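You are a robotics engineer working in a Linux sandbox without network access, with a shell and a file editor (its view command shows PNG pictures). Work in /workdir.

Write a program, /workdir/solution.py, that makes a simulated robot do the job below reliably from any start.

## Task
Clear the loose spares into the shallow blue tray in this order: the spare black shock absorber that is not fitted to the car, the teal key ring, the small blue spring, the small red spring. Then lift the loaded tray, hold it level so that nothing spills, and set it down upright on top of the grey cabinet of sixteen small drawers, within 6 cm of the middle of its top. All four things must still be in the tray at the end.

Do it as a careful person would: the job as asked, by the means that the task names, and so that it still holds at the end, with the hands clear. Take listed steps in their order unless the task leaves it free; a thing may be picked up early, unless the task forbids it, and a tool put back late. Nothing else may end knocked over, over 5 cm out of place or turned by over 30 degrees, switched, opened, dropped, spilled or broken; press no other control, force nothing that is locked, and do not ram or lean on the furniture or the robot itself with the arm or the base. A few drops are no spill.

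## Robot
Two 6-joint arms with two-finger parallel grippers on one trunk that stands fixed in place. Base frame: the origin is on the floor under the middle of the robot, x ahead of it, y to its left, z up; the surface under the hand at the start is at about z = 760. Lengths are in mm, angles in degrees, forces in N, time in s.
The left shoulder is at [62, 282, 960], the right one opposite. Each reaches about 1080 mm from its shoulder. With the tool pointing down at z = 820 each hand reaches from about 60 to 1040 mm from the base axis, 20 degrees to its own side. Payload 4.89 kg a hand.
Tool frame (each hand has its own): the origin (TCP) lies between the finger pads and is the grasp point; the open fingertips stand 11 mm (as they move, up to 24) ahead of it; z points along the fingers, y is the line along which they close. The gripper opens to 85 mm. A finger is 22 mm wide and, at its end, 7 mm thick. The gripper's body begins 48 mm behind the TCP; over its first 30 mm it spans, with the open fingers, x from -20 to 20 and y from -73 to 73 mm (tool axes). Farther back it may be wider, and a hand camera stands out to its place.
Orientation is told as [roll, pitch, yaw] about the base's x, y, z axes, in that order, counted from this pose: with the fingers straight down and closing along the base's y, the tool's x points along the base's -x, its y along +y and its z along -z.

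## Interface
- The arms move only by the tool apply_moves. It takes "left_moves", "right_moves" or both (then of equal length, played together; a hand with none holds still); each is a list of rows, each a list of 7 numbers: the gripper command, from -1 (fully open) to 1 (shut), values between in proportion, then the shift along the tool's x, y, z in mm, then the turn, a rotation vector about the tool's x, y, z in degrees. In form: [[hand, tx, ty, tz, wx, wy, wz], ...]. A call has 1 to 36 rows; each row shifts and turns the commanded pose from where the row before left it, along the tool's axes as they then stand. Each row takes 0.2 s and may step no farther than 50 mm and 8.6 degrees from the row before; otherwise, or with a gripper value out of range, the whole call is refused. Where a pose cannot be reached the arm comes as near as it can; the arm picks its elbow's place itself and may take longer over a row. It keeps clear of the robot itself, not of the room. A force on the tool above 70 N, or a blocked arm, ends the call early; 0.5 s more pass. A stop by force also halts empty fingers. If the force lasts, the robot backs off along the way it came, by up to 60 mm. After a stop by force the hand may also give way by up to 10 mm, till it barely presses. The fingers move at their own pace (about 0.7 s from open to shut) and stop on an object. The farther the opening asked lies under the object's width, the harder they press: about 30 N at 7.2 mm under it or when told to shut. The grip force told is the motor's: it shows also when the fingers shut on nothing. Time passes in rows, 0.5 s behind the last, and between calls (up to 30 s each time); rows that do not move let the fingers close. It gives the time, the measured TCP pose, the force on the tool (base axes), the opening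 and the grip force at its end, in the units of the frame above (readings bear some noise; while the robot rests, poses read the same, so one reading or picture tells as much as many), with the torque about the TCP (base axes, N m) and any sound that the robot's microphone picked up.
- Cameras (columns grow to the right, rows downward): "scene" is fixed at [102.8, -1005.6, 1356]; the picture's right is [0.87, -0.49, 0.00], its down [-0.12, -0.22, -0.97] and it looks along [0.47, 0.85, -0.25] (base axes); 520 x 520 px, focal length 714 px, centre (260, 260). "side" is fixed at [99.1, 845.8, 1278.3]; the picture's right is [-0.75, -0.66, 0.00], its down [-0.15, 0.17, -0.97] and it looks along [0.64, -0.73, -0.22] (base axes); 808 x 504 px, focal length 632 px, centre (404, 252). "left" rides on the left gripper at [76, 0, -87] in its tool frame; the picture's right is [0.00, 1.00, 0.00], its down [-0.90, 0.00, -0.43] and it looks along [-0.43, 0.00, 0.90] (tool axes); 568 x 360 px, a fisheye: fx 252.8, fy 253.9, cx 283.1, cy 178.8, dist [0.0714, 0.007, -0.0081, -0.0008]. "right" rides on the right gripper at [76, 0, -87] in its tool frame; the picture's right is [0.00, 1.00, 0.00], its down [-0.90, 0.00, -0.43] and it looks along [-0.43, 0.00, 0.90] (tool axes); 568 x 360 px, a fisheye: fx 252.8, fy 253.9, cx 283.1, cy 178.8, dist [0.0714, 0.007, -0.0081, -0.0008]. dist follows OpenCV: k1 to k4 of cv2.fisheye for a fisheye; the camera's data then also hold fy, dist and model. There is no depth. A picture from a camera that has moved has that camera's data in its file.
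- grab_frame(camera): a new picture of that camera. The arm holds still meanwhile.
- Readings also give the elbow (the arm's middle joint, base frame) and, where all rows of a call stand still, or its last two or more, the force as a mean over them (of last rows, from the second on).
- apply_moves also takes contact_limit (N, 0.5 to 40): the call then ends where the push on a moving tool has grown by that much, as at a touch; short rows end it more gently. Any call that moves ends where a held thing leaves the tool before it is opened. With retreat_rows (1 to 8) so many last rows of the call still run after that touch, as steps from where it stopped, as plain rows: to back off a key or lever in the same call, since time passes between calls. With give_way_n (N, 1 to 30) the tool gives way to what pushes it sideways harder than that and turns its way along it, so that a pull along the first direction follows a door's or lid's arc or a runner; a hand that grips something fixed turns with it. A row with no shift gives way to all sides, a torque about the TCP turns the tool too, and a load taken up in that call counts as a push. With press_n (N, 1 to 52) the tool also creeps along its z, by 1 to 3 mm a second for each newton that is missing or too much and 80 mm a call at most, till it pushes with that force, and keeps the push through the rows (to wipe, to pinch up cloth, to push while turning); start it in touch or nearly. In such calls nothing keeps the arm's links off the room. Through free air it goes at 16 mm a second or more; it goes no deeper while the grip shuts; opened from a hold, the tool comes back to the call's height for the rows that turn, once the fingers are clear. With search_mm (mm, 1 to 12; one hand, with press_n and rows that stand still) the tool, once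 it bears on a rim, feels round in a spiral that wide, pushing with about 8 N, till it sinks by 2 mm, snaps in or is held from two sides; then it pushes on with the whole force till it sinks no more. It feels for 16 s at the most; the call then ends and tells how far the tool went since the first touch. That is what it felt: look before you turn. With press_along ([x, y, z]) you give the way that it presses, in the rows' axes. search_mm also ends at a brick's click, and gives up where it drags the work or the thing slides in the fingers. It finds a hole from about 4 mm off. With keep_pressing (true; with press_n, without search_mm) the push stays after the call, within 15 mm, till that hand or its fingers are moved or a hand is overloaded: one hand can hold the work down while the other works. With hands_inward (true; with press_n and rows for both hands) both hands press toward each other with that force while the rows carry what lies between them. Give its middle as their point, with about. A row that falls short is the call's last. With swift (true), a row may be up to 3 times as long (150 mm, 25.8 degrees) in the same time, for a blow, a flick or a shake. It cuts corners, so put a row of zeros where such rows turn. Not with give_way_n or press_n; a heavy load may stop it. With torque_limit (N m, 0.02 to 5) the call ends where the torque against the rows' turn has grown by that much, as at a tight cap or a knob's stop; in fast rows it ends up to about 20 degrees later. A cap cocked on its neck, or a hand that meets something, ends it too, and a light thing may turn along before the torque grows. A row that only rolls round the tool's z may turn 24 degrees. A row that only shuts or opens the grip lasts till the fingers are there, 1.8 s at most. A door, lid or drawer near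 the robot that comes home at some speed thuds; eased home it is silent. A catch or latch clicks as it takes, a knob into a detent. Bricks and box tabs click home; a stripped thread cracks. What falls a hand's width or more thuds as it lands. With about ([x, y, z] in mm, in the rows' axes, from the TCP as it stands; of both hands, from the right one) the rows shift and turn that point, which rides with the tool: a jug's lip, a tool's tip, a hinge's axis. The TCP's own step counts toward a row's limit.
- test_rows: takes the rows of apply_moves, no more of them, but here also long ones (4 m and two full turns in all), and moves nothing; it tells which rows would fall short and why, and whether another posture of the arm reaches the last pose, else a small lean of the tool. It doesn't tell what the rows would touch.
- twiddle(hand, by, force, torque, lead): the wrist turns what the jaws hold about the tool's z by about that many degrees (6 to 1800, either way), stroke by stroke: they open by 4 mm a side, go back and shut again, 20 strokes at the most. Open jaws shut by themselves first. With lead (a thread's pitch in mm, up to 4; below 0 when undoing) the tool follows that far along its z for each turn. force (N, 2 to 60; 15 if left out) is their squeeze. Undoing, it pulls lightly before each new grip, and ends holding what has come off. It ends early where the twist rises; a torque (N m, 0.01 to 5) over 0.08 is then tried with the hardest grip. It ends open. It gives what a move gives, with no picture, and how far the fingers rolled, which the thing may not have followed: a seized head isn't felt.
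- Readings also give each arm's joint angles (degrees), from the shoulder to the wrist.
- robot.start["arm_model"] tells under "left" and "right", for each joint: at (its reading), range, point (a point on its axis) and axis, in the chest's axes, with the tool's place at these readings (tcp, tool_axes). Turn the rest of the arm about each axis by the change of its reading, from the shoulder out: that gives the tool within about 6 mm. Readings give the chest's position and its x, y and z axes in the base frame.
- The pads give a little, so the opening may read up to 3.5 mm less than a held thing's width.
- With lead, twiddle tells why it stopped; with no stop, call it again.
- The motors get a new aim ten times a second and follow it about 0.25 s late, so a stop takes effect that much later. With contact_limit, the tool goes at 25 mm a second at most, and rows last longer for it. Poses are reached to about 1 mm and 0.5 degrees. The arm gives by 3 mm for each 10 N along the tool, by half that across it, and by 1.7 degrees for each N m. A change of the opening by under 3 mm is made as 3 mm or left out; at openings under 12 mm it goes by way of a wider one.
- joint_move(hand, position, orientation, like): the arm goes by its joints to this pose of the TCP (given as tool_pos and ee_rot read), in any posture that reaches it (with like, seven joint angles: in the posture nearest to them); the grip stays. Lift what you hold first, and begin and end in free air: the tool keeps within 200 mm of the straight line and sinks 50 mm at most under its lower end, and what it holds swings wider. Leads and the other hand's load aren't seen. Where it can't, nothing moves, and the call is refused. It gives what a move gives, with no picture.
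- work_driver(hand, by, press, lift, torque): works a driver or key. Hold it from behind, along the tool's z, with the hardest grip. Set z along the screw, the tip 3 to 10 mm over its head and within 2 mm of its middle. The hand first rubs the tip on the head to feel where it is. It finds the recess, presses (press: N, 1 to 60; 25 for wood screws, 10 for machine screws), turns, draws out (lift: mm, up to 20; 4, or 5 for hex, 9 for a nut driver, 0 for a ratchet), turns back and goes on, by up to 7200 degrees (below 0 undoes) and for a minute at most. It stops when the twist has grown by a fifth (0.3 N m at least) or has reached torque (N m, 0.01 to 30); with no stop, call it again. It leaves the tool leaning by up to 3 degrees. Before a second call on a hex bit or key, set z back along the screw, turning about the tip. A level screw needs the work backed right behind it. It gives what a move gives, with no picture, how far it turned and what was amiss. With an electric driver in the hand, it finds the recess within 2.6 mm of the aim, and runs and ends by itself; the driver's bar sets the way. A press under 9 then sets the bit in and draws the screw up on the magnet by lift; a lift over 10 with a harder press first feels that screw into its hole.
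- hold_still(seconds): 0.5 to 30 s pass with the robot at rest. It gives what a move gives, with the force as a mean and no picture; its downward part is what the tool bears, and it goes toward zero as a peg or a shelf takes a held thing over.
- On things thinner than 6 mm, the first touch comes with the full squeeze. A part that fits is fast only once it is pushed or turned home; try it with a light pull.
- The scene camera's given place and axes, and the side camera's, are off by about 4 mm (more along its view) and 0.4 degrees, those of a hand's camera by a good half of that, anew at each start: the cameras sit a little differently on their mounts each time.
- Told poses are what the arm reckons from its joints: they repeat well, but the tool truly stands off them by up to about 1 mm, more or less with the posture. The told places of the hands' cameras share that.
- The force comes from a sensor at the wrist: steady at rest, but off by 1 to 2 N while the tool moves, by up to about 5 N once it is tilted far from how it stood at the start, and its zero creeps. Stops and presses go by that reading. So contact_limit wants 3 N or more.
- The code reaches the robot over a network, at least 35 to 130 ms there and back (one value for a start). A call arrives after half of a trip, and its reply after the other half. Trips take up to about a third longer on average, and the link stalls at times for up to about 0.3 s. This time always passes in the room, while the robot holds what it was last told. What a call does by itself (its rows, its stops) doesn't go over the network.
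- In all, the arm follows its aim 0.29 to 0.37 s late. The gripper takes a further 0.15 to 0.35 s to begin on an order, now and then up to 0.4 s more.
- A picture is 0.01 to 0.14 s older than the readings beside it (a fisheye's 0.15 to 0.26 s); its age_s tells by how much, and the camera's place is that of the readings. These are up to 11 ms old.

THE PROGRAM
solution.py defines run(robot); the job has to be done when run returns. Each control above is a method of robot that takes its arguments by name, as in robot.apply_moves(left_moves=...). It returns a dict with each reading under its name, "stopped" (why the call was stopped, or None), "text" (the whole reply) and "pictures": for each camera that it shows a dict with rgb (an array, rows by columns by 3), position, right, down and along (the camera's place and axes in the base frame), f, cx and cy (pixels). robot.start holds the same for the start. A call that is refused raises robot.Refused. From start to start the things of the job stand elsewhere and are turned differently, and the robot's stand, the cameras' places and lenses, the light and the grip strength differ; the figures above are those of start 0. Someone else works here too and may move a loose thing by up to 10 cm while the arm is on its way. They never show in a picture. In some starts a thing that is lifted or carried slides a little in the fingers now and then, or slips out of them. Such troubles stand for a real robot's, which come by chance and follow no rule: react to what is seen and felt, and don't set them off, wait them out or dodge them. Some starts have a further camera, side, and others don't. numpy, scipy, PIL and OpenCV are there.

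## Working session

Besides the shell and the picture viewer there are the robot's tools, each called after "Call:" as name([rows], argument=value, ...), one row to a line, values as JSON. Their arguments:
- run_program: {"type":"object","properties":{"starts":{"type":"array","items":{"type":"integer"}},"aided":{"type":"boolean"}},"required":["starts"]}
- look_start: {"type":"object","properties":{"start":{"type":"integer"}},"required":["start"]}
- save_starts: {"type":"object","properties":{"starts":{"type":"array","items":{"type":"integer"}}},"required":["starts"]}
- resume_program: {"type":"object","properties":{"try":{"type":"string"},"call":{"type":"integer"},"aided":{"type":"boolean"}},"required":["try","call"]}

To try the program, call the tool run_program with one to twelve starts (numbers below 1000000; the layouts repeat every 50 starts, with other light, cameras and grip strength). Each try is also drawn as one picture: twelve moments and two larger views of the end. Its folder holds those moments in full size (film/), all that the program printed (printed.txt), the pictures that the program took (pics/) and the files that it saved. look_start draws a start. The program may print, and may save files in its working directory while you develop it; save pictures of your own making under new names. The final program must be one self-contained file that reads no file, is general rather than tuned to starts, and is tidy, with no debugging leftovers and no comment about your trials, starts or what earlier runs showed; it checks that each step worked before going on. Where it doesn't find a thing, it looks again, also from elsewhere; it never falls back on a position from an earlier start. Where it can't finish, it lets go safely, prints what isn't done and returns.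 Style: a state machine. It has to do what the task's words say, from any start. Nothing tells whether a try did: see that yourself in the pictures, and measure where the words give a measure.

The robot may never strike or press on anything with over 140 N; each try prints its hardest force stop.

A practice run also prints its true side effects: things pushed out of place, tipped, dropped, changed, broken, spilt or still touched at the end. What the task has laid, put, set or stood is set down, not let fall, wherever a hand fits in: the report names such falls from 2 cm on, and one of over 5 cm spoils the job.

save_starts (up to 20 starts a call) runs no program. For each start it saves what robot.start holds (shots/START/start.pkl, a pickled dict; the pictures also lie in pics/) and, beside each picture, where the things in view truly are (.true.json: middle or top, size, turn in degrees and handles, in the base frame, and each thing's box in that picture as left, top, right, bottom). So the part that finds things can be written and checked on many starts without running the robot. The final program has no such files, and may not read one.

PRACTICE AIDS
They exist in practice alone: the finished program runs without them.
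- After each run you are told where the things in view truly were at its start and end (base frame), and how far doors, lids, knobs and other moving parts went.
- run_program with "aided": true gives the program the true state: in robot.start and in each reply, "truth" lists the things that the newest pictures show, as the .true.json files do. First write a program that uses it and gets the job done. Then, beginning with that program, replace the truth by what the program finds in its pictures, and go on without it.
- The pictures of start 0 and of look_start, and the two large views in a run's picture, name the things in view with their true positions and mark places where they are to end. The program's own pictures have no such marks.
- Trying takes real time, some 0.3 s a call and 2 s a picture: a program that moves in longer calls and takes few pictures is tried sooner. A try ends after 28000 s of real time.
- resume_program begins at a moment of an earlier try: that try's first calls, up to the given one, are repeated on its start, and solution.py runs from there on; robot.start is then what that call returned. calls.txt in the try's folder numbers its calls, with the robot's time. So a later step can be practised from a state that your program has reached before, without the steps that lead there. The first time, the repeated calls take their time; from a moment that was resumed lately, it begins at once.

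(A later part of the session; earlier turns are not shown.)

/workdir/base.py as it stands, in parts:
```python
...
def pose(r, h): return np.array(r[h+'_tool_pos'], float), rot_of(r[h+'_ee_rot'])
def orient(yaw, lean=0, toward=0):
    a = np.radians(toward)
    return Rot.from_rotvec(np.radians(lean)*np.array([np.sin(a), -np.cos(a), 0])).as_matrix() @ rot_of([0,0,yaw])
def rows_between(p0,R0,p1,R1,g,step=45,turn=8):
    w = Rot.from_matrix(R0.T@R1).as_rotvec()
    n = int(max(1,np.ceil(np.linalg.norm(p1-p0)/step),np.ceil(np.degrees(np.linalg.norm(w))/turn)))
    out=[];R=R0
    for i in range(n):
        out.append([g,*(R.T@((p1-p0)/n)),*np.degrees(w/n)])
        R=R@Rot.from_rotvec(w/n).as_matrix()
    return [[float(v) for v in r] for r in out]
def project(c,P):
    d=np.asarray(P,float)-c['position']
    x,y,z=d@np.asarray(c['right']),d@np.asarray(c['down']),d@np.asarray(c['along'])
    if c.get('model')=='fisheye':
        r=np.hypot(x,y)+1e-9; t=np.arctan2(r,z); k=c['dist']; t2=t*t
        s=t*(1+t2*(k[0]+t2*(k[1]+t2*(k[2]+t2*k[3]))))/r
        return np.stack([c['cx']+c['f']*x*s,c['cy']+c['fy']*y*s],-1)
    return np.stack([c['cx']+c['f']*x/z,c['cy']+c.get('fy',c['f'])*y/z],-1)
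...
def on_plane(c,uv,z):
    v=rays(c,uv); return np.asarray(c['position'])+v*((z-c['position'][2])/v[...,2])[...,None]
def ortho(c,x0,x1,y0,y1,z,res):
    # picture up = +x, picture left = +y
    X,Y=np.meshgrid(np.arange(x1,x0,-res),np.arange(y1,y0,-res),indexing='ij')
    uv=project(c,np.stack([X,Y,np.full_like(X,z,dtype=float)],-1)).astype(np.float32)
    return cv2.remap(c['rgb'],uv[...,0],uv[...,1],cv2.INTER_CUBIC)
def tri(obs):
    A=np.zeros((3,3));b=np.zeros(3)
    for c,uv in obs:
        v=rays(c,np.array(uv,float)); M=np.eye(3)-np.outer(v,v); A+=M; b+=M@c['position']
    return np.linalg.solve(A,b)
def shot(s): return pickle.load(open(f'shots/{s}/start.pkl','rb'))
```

View /workdir/v/a.png

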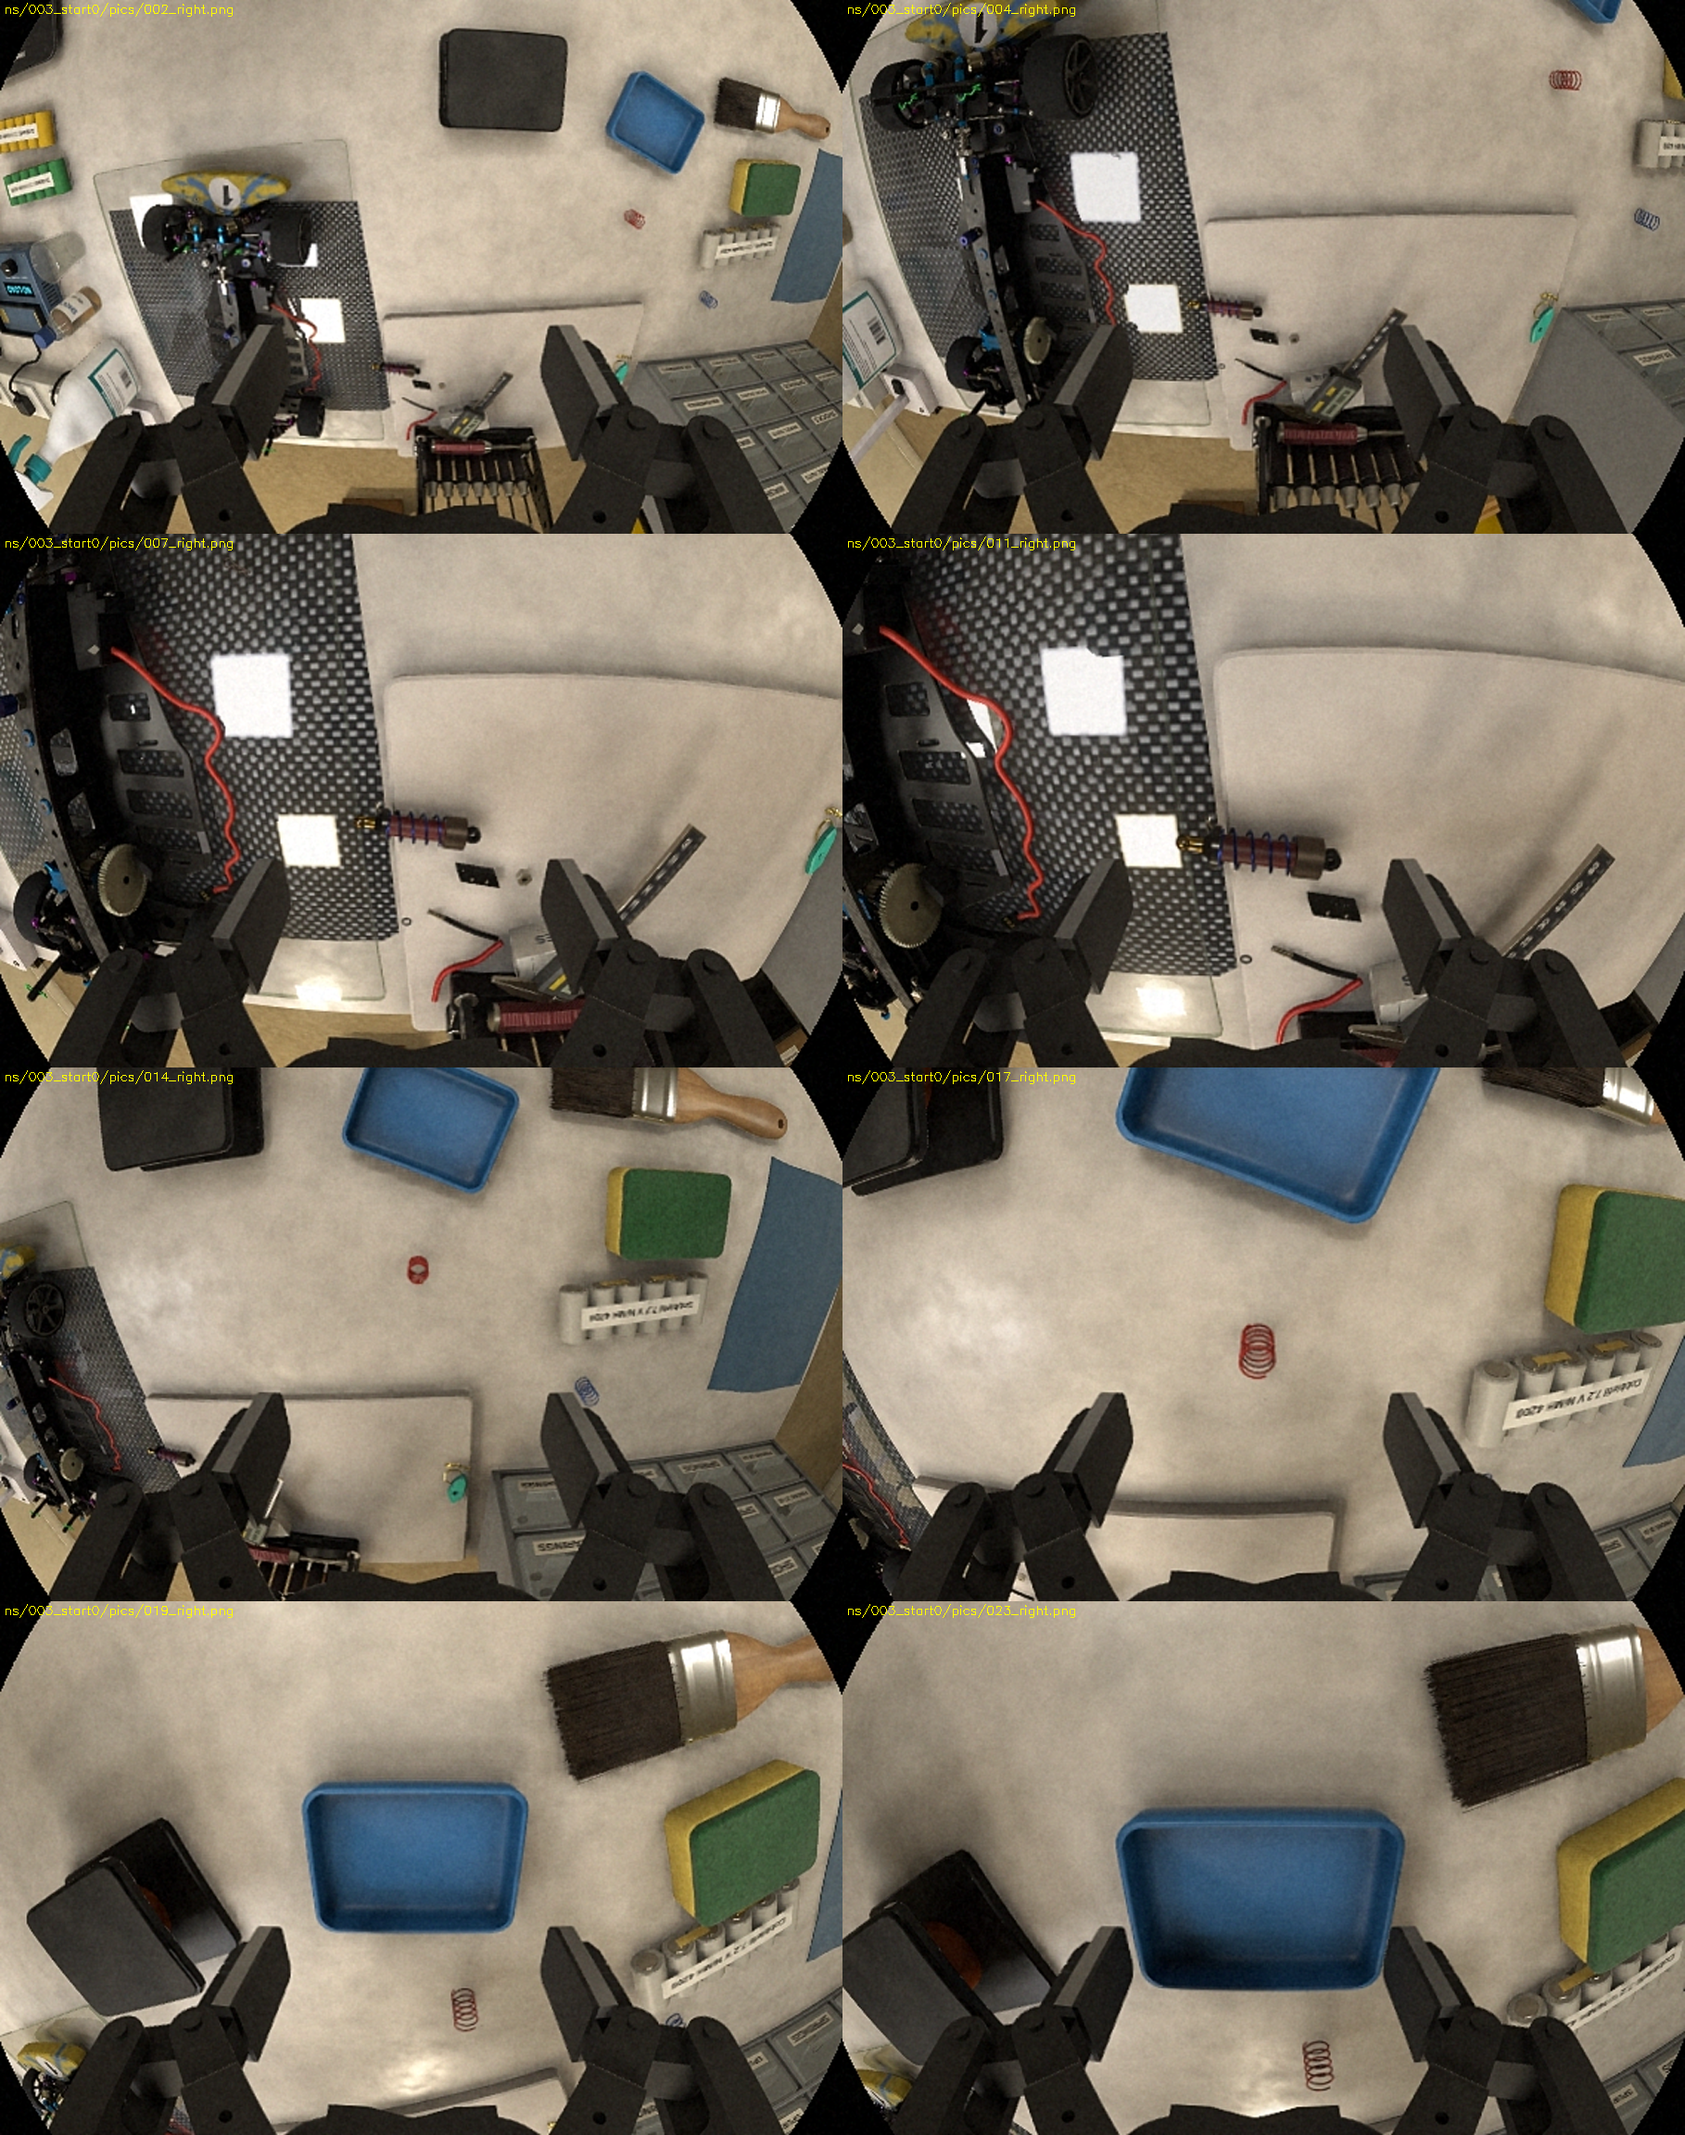

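View /workdir/v/b.png

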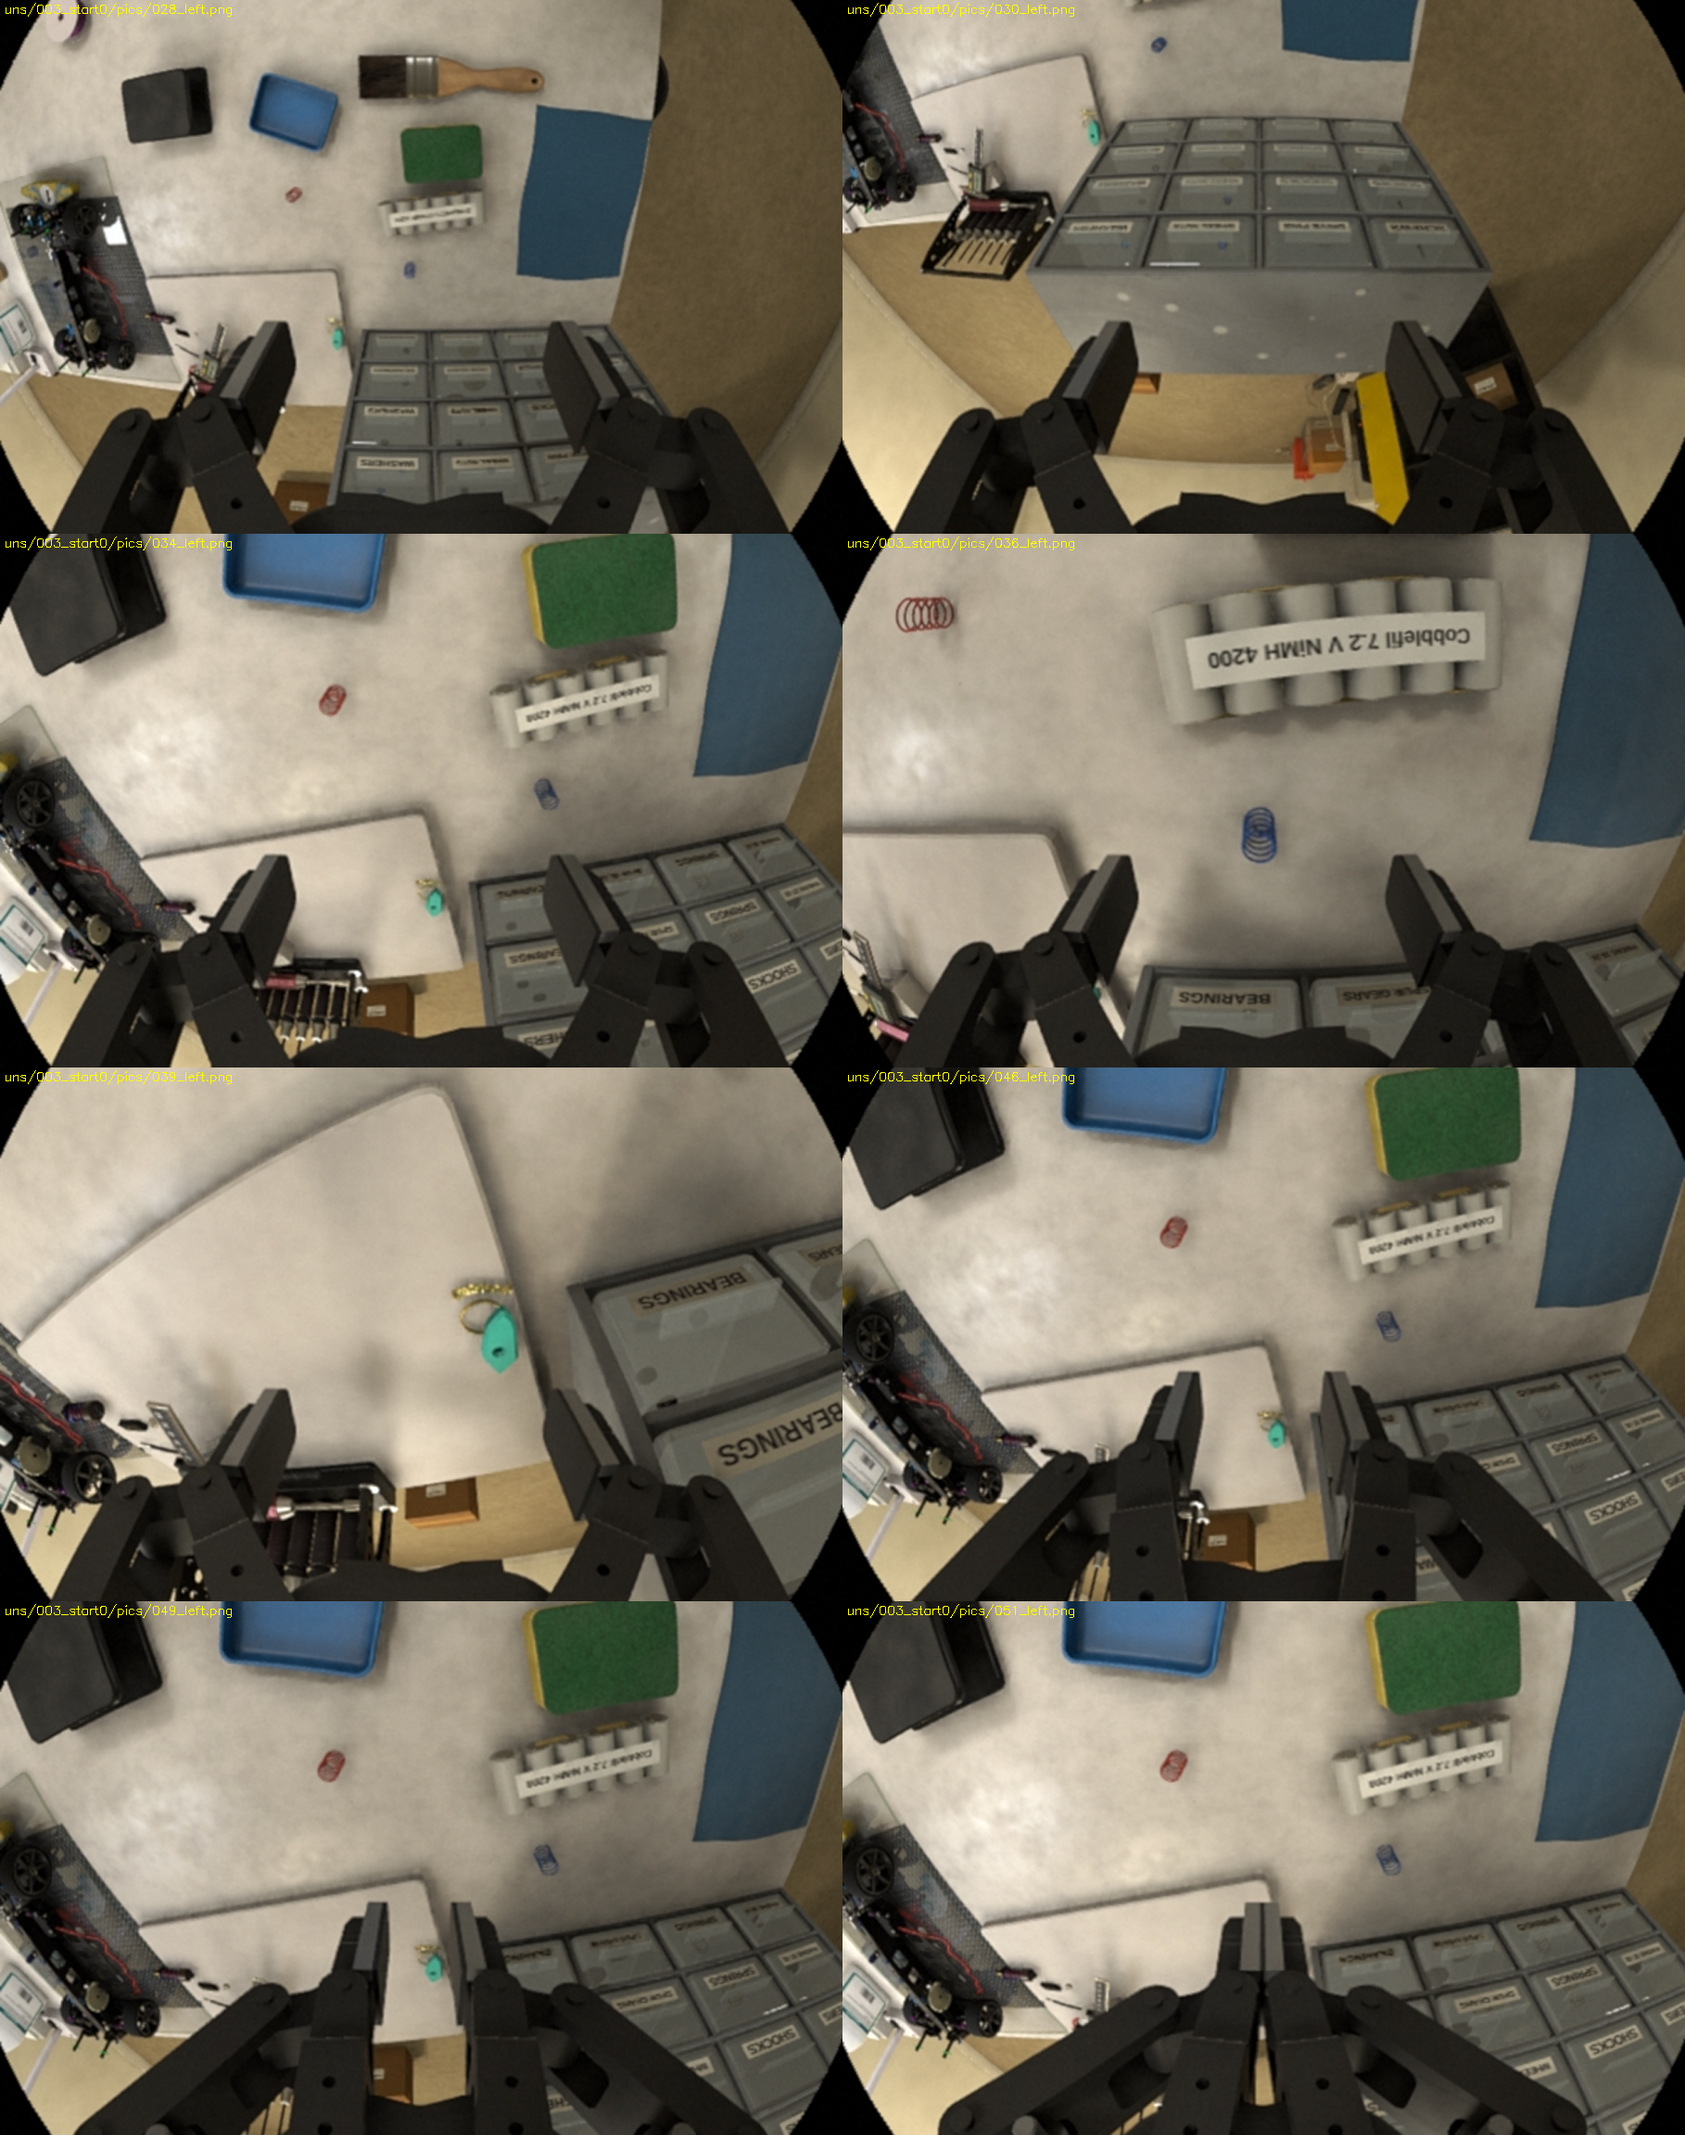

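```bash
cd /workdir; cat > m1.py <<'E'
from base import *
L=pickle.load(open('runs/003_start0/log.pkl','rb'))
D={}
for tag,c,p,r in L: D.setdefault(tag,[]).append((p,r))
def grid(im,res,step=10):
    im=im.copy()
    for k in range(0,im.shape[0],int(round(step/res))): im[k,::4]=(0,0,0)
    for k in range(0,im.shape[1],int(round(step/res))): im[::4,k]=(0,0,0)
    return im
a=grid(ortho(D['shock2'][0][0],884-50,884+50,-228-50,-228+50,781,0.2),0.2)
b=grid(ortho(D['key'][0][0],908-50,908+50,76-50,76+50,778,0.2),0.2)
c=grid(ortho(D['tray'][0][0],586-62.5,586+62.5,48-62.5,48+62.5,780,0.25),0.25)
cv2.imwrite('v/a.png',np.hstack([a,b,c])[...,::-1])
# gripper seen from the side, projected on the tool's xz plane
def toolview(cam,r,h,ax):
    p,R=pose(r,h)
    U,Z=np.meshgrid(np.arange(-160,160,0.6),np.arange(-320,40,0.6))
    P=p+U[...,None]*R[:,ax]+Z[...,None]*R[:,2]
    uv=project(cam,P).astype(np.float32)
    v=(p-cam['position']);v/=np.linalg.norm(v);print(R.T@v)
    im=cv2.remap(cam['rgb'],uv[...,0],uv[...,1],cv2.INTER_CUBIC)
    im=(255*(im/255.)**0.6).astype(np.uint8)
    for k in range(-160,160,20): im[::4,int((k+160)/0.6)]=(255,0,0) if k else (0,255,0)
    for k in range(-320,40,20): im[int((k+320)/0.6),::4]=(255,0,0) if k else (0,255,0)
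    return im
ims=[]
best=[]
for s in range(30):
    d=shot(s)
    for cn in('scene','side'):
        for h in('left','right'):
            cam=d['pictures'][cn];p,R=pose(d,h)
            P=np.array([p+R@[x,0,z] for x in(-100,130) for z in(-260,20)])
            uv=project(cam,P);H,W=cam['rgb'].shape[:2]
            if (uv>0).all() and (uv[:,0]<W).all() and (uv[:,1]<H).all() and (p-cam['position'])@cam['along']>0:
                v=(p-cam['position']);n=np.linalg.norm(v);v=R.T@v/n
                best.append((abs(v[1]),abs(v[0]),s,cn,h,n))
best.sort(reverse=True);print(best[:5])
for b in best[:2]:
    d=shot(b[2]);ims.append(toolview(d['pictures'][b[3]],d,b[4],0))
best.sort(key=lambda b:-b[1]);b=best[0];d=shot(b[2]);ims.append(toolview(d['pictures'][b[3]],d,b[4],1))
cv2.imwrite('v/b.png',np.hstack(ims)[...,::-1])
E
python3 m1.py
```

```text
[(np.float64(0.9876963989963496), np.float64(0.08787450720395001), 13, 'scene', 'right', np.float64(1478.8238907997124)), (np.float64(0.981846862184401), np.float64(0.14456125635344214), 4, 'scene', 'right', np.float64(1178.1045369575654)), (np.float64(0.9705869129895903), np.float64(0.24073366474230945), 11, 'scene', 'right', np.float64(1280.668411416476)), (np.float64(0.9467095459707611), np.float64(0.3197073937519218), 25, 'scene', 'right', np.float64(1237.2096467454496)), (np.float64(0.8724924077546515), np.float64(0.15375114107755028), 13, 'side', 'left', np.float64(1213.6495293123135))]
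[ 0.08787451 -0.9876964   0.12935955]
[ 0.14456126 -0.98184686  0.12279569]
[0.78473066 0.61978075 0.00834397]
```

View /workdir/v/a.png

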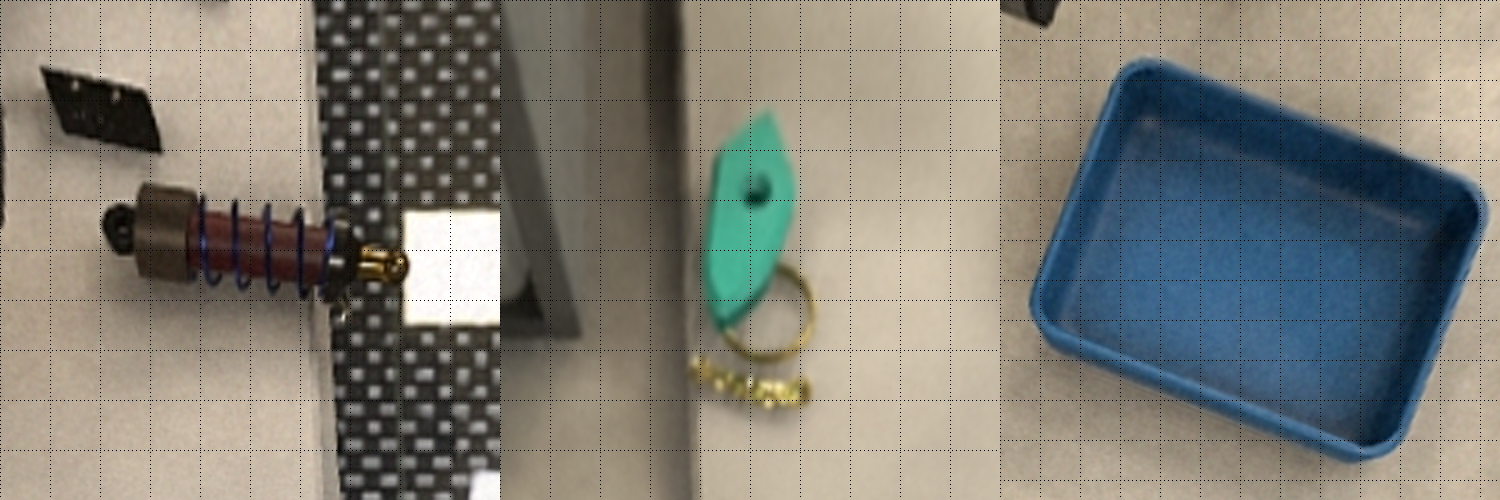

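View /workdir/v/b.png

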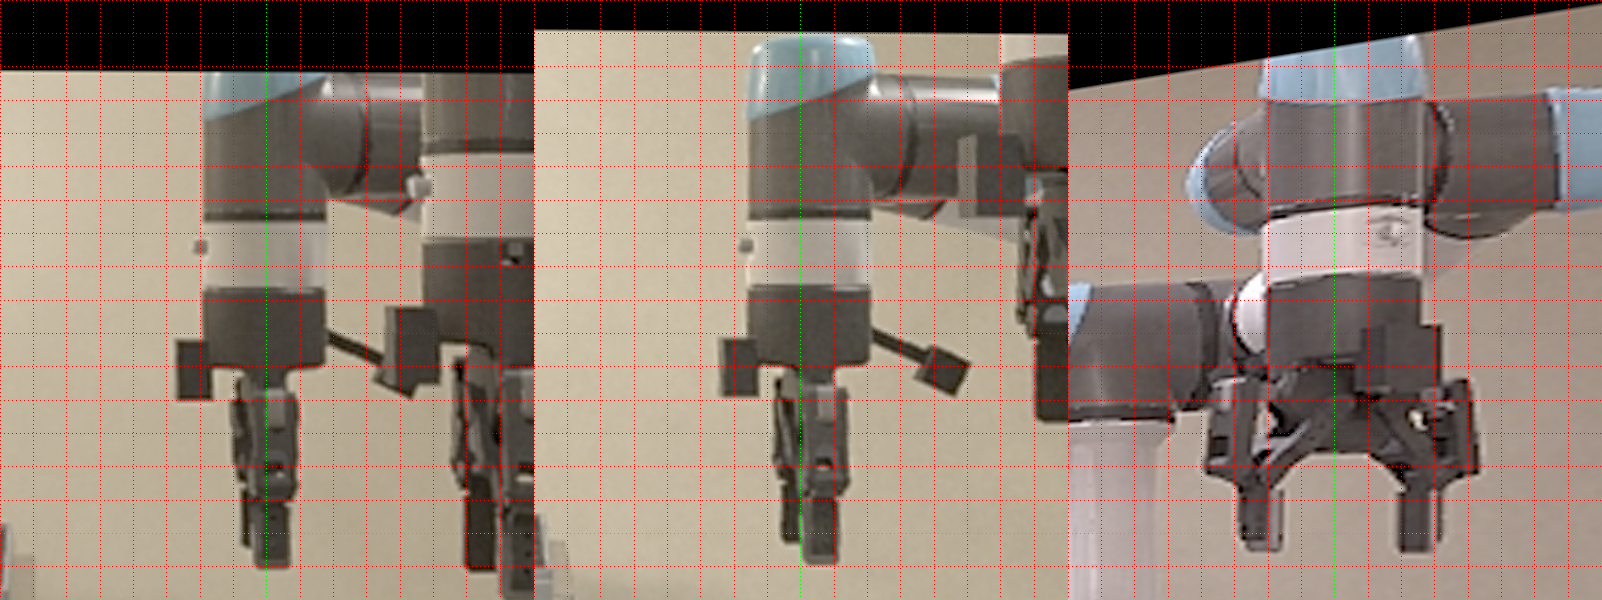

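```bash
cd /workdir; cat > m2.py <<'E'
from base import *
np.set_printoptions(precision=2,suppress=True,linewidth=200)
ims=[]
for s in range(30):
    d=shot(s)
    for h in('left','right'):
        c=d['pictures'][h];p,R=pose(d,h)
        if s<8 or s>26: print(s,h,R.T@(c['position']-p),R.T@c['along'],c['f'],c['fy'],c['cx'],c['cy'],c['dist'],c['rgb'].shape,d[h+'_gripper_width'],np.median(c['rgb'][100:200,200:380].reshape(-1,3),0))
        ims.append(c['rgb'].astype(float))
print({i.shape for i in ims})
A=np.array(ims)
g=A.mean(-1)
cv2.imwrite('v/a.png',np.hstack([cv2.resize(x[180:360,130:440].astype(np.uint8),None,fx=2.5,fy=2.5,interpolation=cv2.INTER_CUBIC) for x in (g.mean(0),np.percentile(g,90,axis=0))]))
d3=shot(3)['pictures']['side'];d4=shot(4)['pictures']['side']
print('lamp',tri([(d3,(589,116)),(d4,(78,207))]),'(frame of cabinet 935,265)')
print('lamp tip', on_plane(d3,(503,116),1240), on_plane(d4,[(0,215),(156,200),(78,186),(78,228)],1240))
E
python3 m2.py
```

```text
0 left [ 75.9   0.1 -86.2] [-0.43 -0.    0.9 ] 252.8 253.9 283.1 178.8 [ 0.07  0.01 -0.01 -0.  ] (360, 568, 3) 85.3 [140. 129. 113.]
0 right [ 75.7  -0.2 -86.6] [-0.43 -0.    0.9 ] 252.8 253.9 283.1 178.8 [ 0.07  0.01 -0.01 -0.  ] (360, 568, 3) 85.3 [203. 188. 165.]
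1 left [ 75.8  -0.1 -86.2] [-0.43 -0.    0.9 ] 252.8 253.9 283.1 178.8 [ 0.07  0.01 -0.01 -0.  ] (360, 568, 3) 85.1 [178. 162. 142.]
1 right [ 75.5  -0.1 -86.4] [-0.43 -0.    0.9 ] 252.8 253.9 283.1 178.8 [ 0.07  0.01 -0.01 -0.  ] (360, 568, 3) 85.1 [232. 215. 193.]
2 left [ 75.45   0.25 -85.77] [-0.43  0.    0.9 ] 252.8 253.9 283.1 178.8 [ 0.07  0.01 -0.01 -0.  ] (360, 568, 3) 85.2 [180. 168. 155.]
2 right [ 76.    0.  -86.5] [-0.43  0.    0.9 ] 252.8 253.9 283.1 178.8 [ 0.07  0.01 -0.01 -0.  ] (360, 568, 3) 85.2 [177. 166. 153.]
3 left [ 75.4  -0.2 -86.2] [-0.43 -0.    0.9 ] 252.8 253.9 283.1 178.8 [ 0.07  0.01 -0.01 -0.  ] (360, 568, 3) 85.1 [212. 180. 156.]
3 right [ 75.6   0.1 -86.5] [-0.43 -0.    0.9 ] 252.8 253.9 283.1 178.8 [ 0.07  0.01 -0.01 -0.  ] (360, 568, 3) 85.1 [216. 208. 196.]
4 left [ 76.2  -0.3 -85.7] [-0.43  0.    0.9 ] 252.8 253.9 283.1 178.8 [ 0.07  0.01 -0.01 -0.  ] (360, 568, 3) 85.2 [177. 161. 145.]
4 right [ 75.85  -0.4  -86.63] [-0.43  0.    0.9 ] 252.8 253.9 283.1 178.8 [ 0.07  0.01 -0.01 -0.  ] (360, 568, 3) 85.2 [180. 165. 150.]
5 left [ 75.9   -0.17 -85.9 ] [-0.43 -0.    0.9 ] 252.8 253.9 283.1 178.8 [ 0.07  0.01 -0.01 -0.  ] (360, 568, 3) 85.3 [175. 166. 155.]
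5 right [ 75.8   -0.37 -86.6 ] [-0.43  0.    0.9 ] 252.8 253.9 283.1 178.8 [ 0.07  0.01 -0.01 -0.  ] (360, 568, 3) 85.3 [199. 187. 171.]
6 left [ 75.7   -0.4  -85.94] [-0.43 -0.    0.9 ] 252.8 253.9 283.1 178.8 [ 0.07  0.01 -0.01 -0.  ] (360, 568, 3) 85.2 [172. 164. 157.]
6 right [ 75.4   -0.18 -86.6 ] [-0.43 -0.    0.9 ] 252.8 253.9 283.1 178.8 [ 0.07  0.01 -0.01 -0.  ] (360, 568, 3) 85.2 [177. 176. 175.]
7 left [ 75.95  -0.23 -85.83] [-0.43  0.    0.9 ] 252.8 253.9 283.1 178.8 [ 0.07  0.01 -0.01 -0.  ] (360, 568, 3) 85.2 [139. 131. 121.]
7 right [ 75.6   -0.03 -86.4 ] [-0.43  0.    0.9 ] 252.8 253.9 283.1 178.8 [ 0.07  0.01 -0.01 -0.  ] (360, 568, 3) 85.2 [178. 167. 154.]
27 left [ 75.3  -0.4 -86.1] [-0.43 -0.    0.9 ] 252.8 253.9 283.1 178.8 [ 0.07  0.01 -0.01 -0.  ] (360, 568, 3) 85.0 [180. 176. 164.]
27 right [ 75.6   0.  -86.7] [-0.43 -0.    0.9 ] 252.8 253.9 283.1 178.8 [ 0.07  0.01 -0.01 -0.  ] (360, 568, 3) 85.0 [186. 170. 155.]
28 left [ 75.4   -0.37 -86.  ] [-0.43  0.    0.9 ] 252.8 253.9 283.1 178.8 [ 0.07  0.01 -0.01 -0.  ] (360, 568, 3) 85.2 [161. 144. 130.]
28 right [ 75.7   -0.05 -86.6 ] [-0.43  0.    0.9 ] 252.8 253.9 283.1 178.8 [ 0.07  0.01 -0.01 -0.  ] (360, 568, 3) 85.2 [232. 211. 191.]
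29 left [ 75.8  -0.2 -86. ] [-0.43  0.    0.9 ] 252.8 253.9 283.1 178.8 [ 0.07  0.01 -0.01 -0.  ] (360, 568, 3) 85.2 [148. 143. 136.]
29 right [ 76.4   -0.25 -86.4 ] [-0.43  0.    0.9 ] 252.8 253.9 283.1 178.8 [ 0.07  0.01 -0.01 -0.  ] (360, 568, 3) 85.2 [200. 189. 177.]
{(360, 568, 3)}
lamp [ 845.77 -570.44 1248.01] (frame of cabinet 935,265)
lamp tip [ 761.07  -58.71 1240.  ] [[ 783.55 -632.88 1240.  ]
 [ 843.01 -486.9  1240.  ]
 [ 727.98 -536.29 1240.  ]
 [ 879.61 -582.88 1240.  ]]
```

View /workdir/v/a.png

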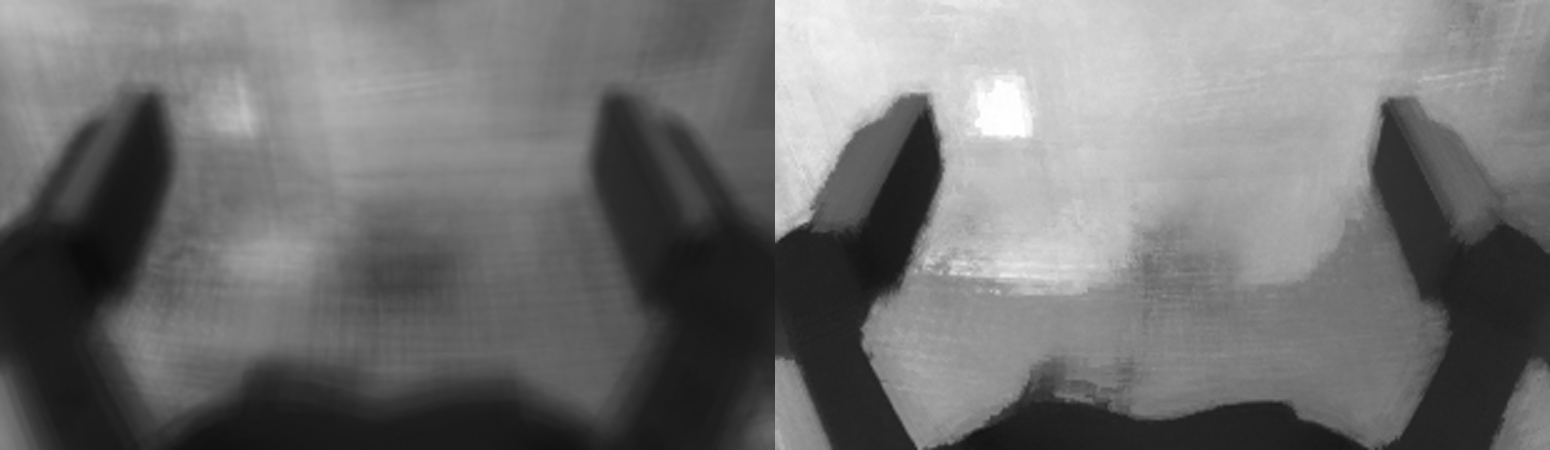

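```bash
cd /workdir; cat > ex_body.py <<'E'
LOG=[]
def run(robot):
    st={'r':robot.start}
    def go(h,p,R,g=-1):
        p0,R0=pose(st['r'],h)
        rows=rows_between(p0,R0,np.array(p,float),R,g)
        r=robot.apply_moves(**{h+'_moves':rows})
        r2=robot.hold_still(seconds=0.5)
        st['r']=r2
        print(h[0],p,r[h+'_tool_pos'],r2[h+'_tool_pos'],r2[h+'_ee_rot'],r['stopped'])
    def pic(c,tag):
        r=robot.grab_frame(camera=c)
        LOG.append((tag,c,r['pictures'][c],{k:v for k,v in st['r'].items() if k!='pictures'},r['truth']))
    go('right',[380,-380,1200],orient(0)); pic('right','park')
    go('left',[380,380,1200],orient(0)); pic('left','park')
    for i,(p,o) in enumerate([([500,200,1250],(0,15,0)),([700,250,1250],(0,15,0)),([600,380,1000],(-30,0,0)),([720,230,980],(-90,0,0)),([760,-40,960],(-25,15,-25)),([620,20,980],(-90,0,0)),([450,100,1000],(0,0,0))]):
        go('left',p,orient(*o)); pic('left','L%d'%i)
    go('left',[380,380,1200],orient(0))
    for i,(p,o) in enumerate([([430,-300,1000],(0,0,0)),([640,-400,940],(45,0,0)),([790,-200,930],(10,10,10)),([740,-100,960],(110,0,0)),([620,-200,980],(90,0,0))]):
        go('right',p,orient(*o)); pic('right','R%d'%i)
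    go('right',[380,-380,1200],orient(0))
    pickle.dump(LOG,open('log.pkl','wb'))
E
cat base.py ex_body.py > solution.py
```

```text
(no output)
```

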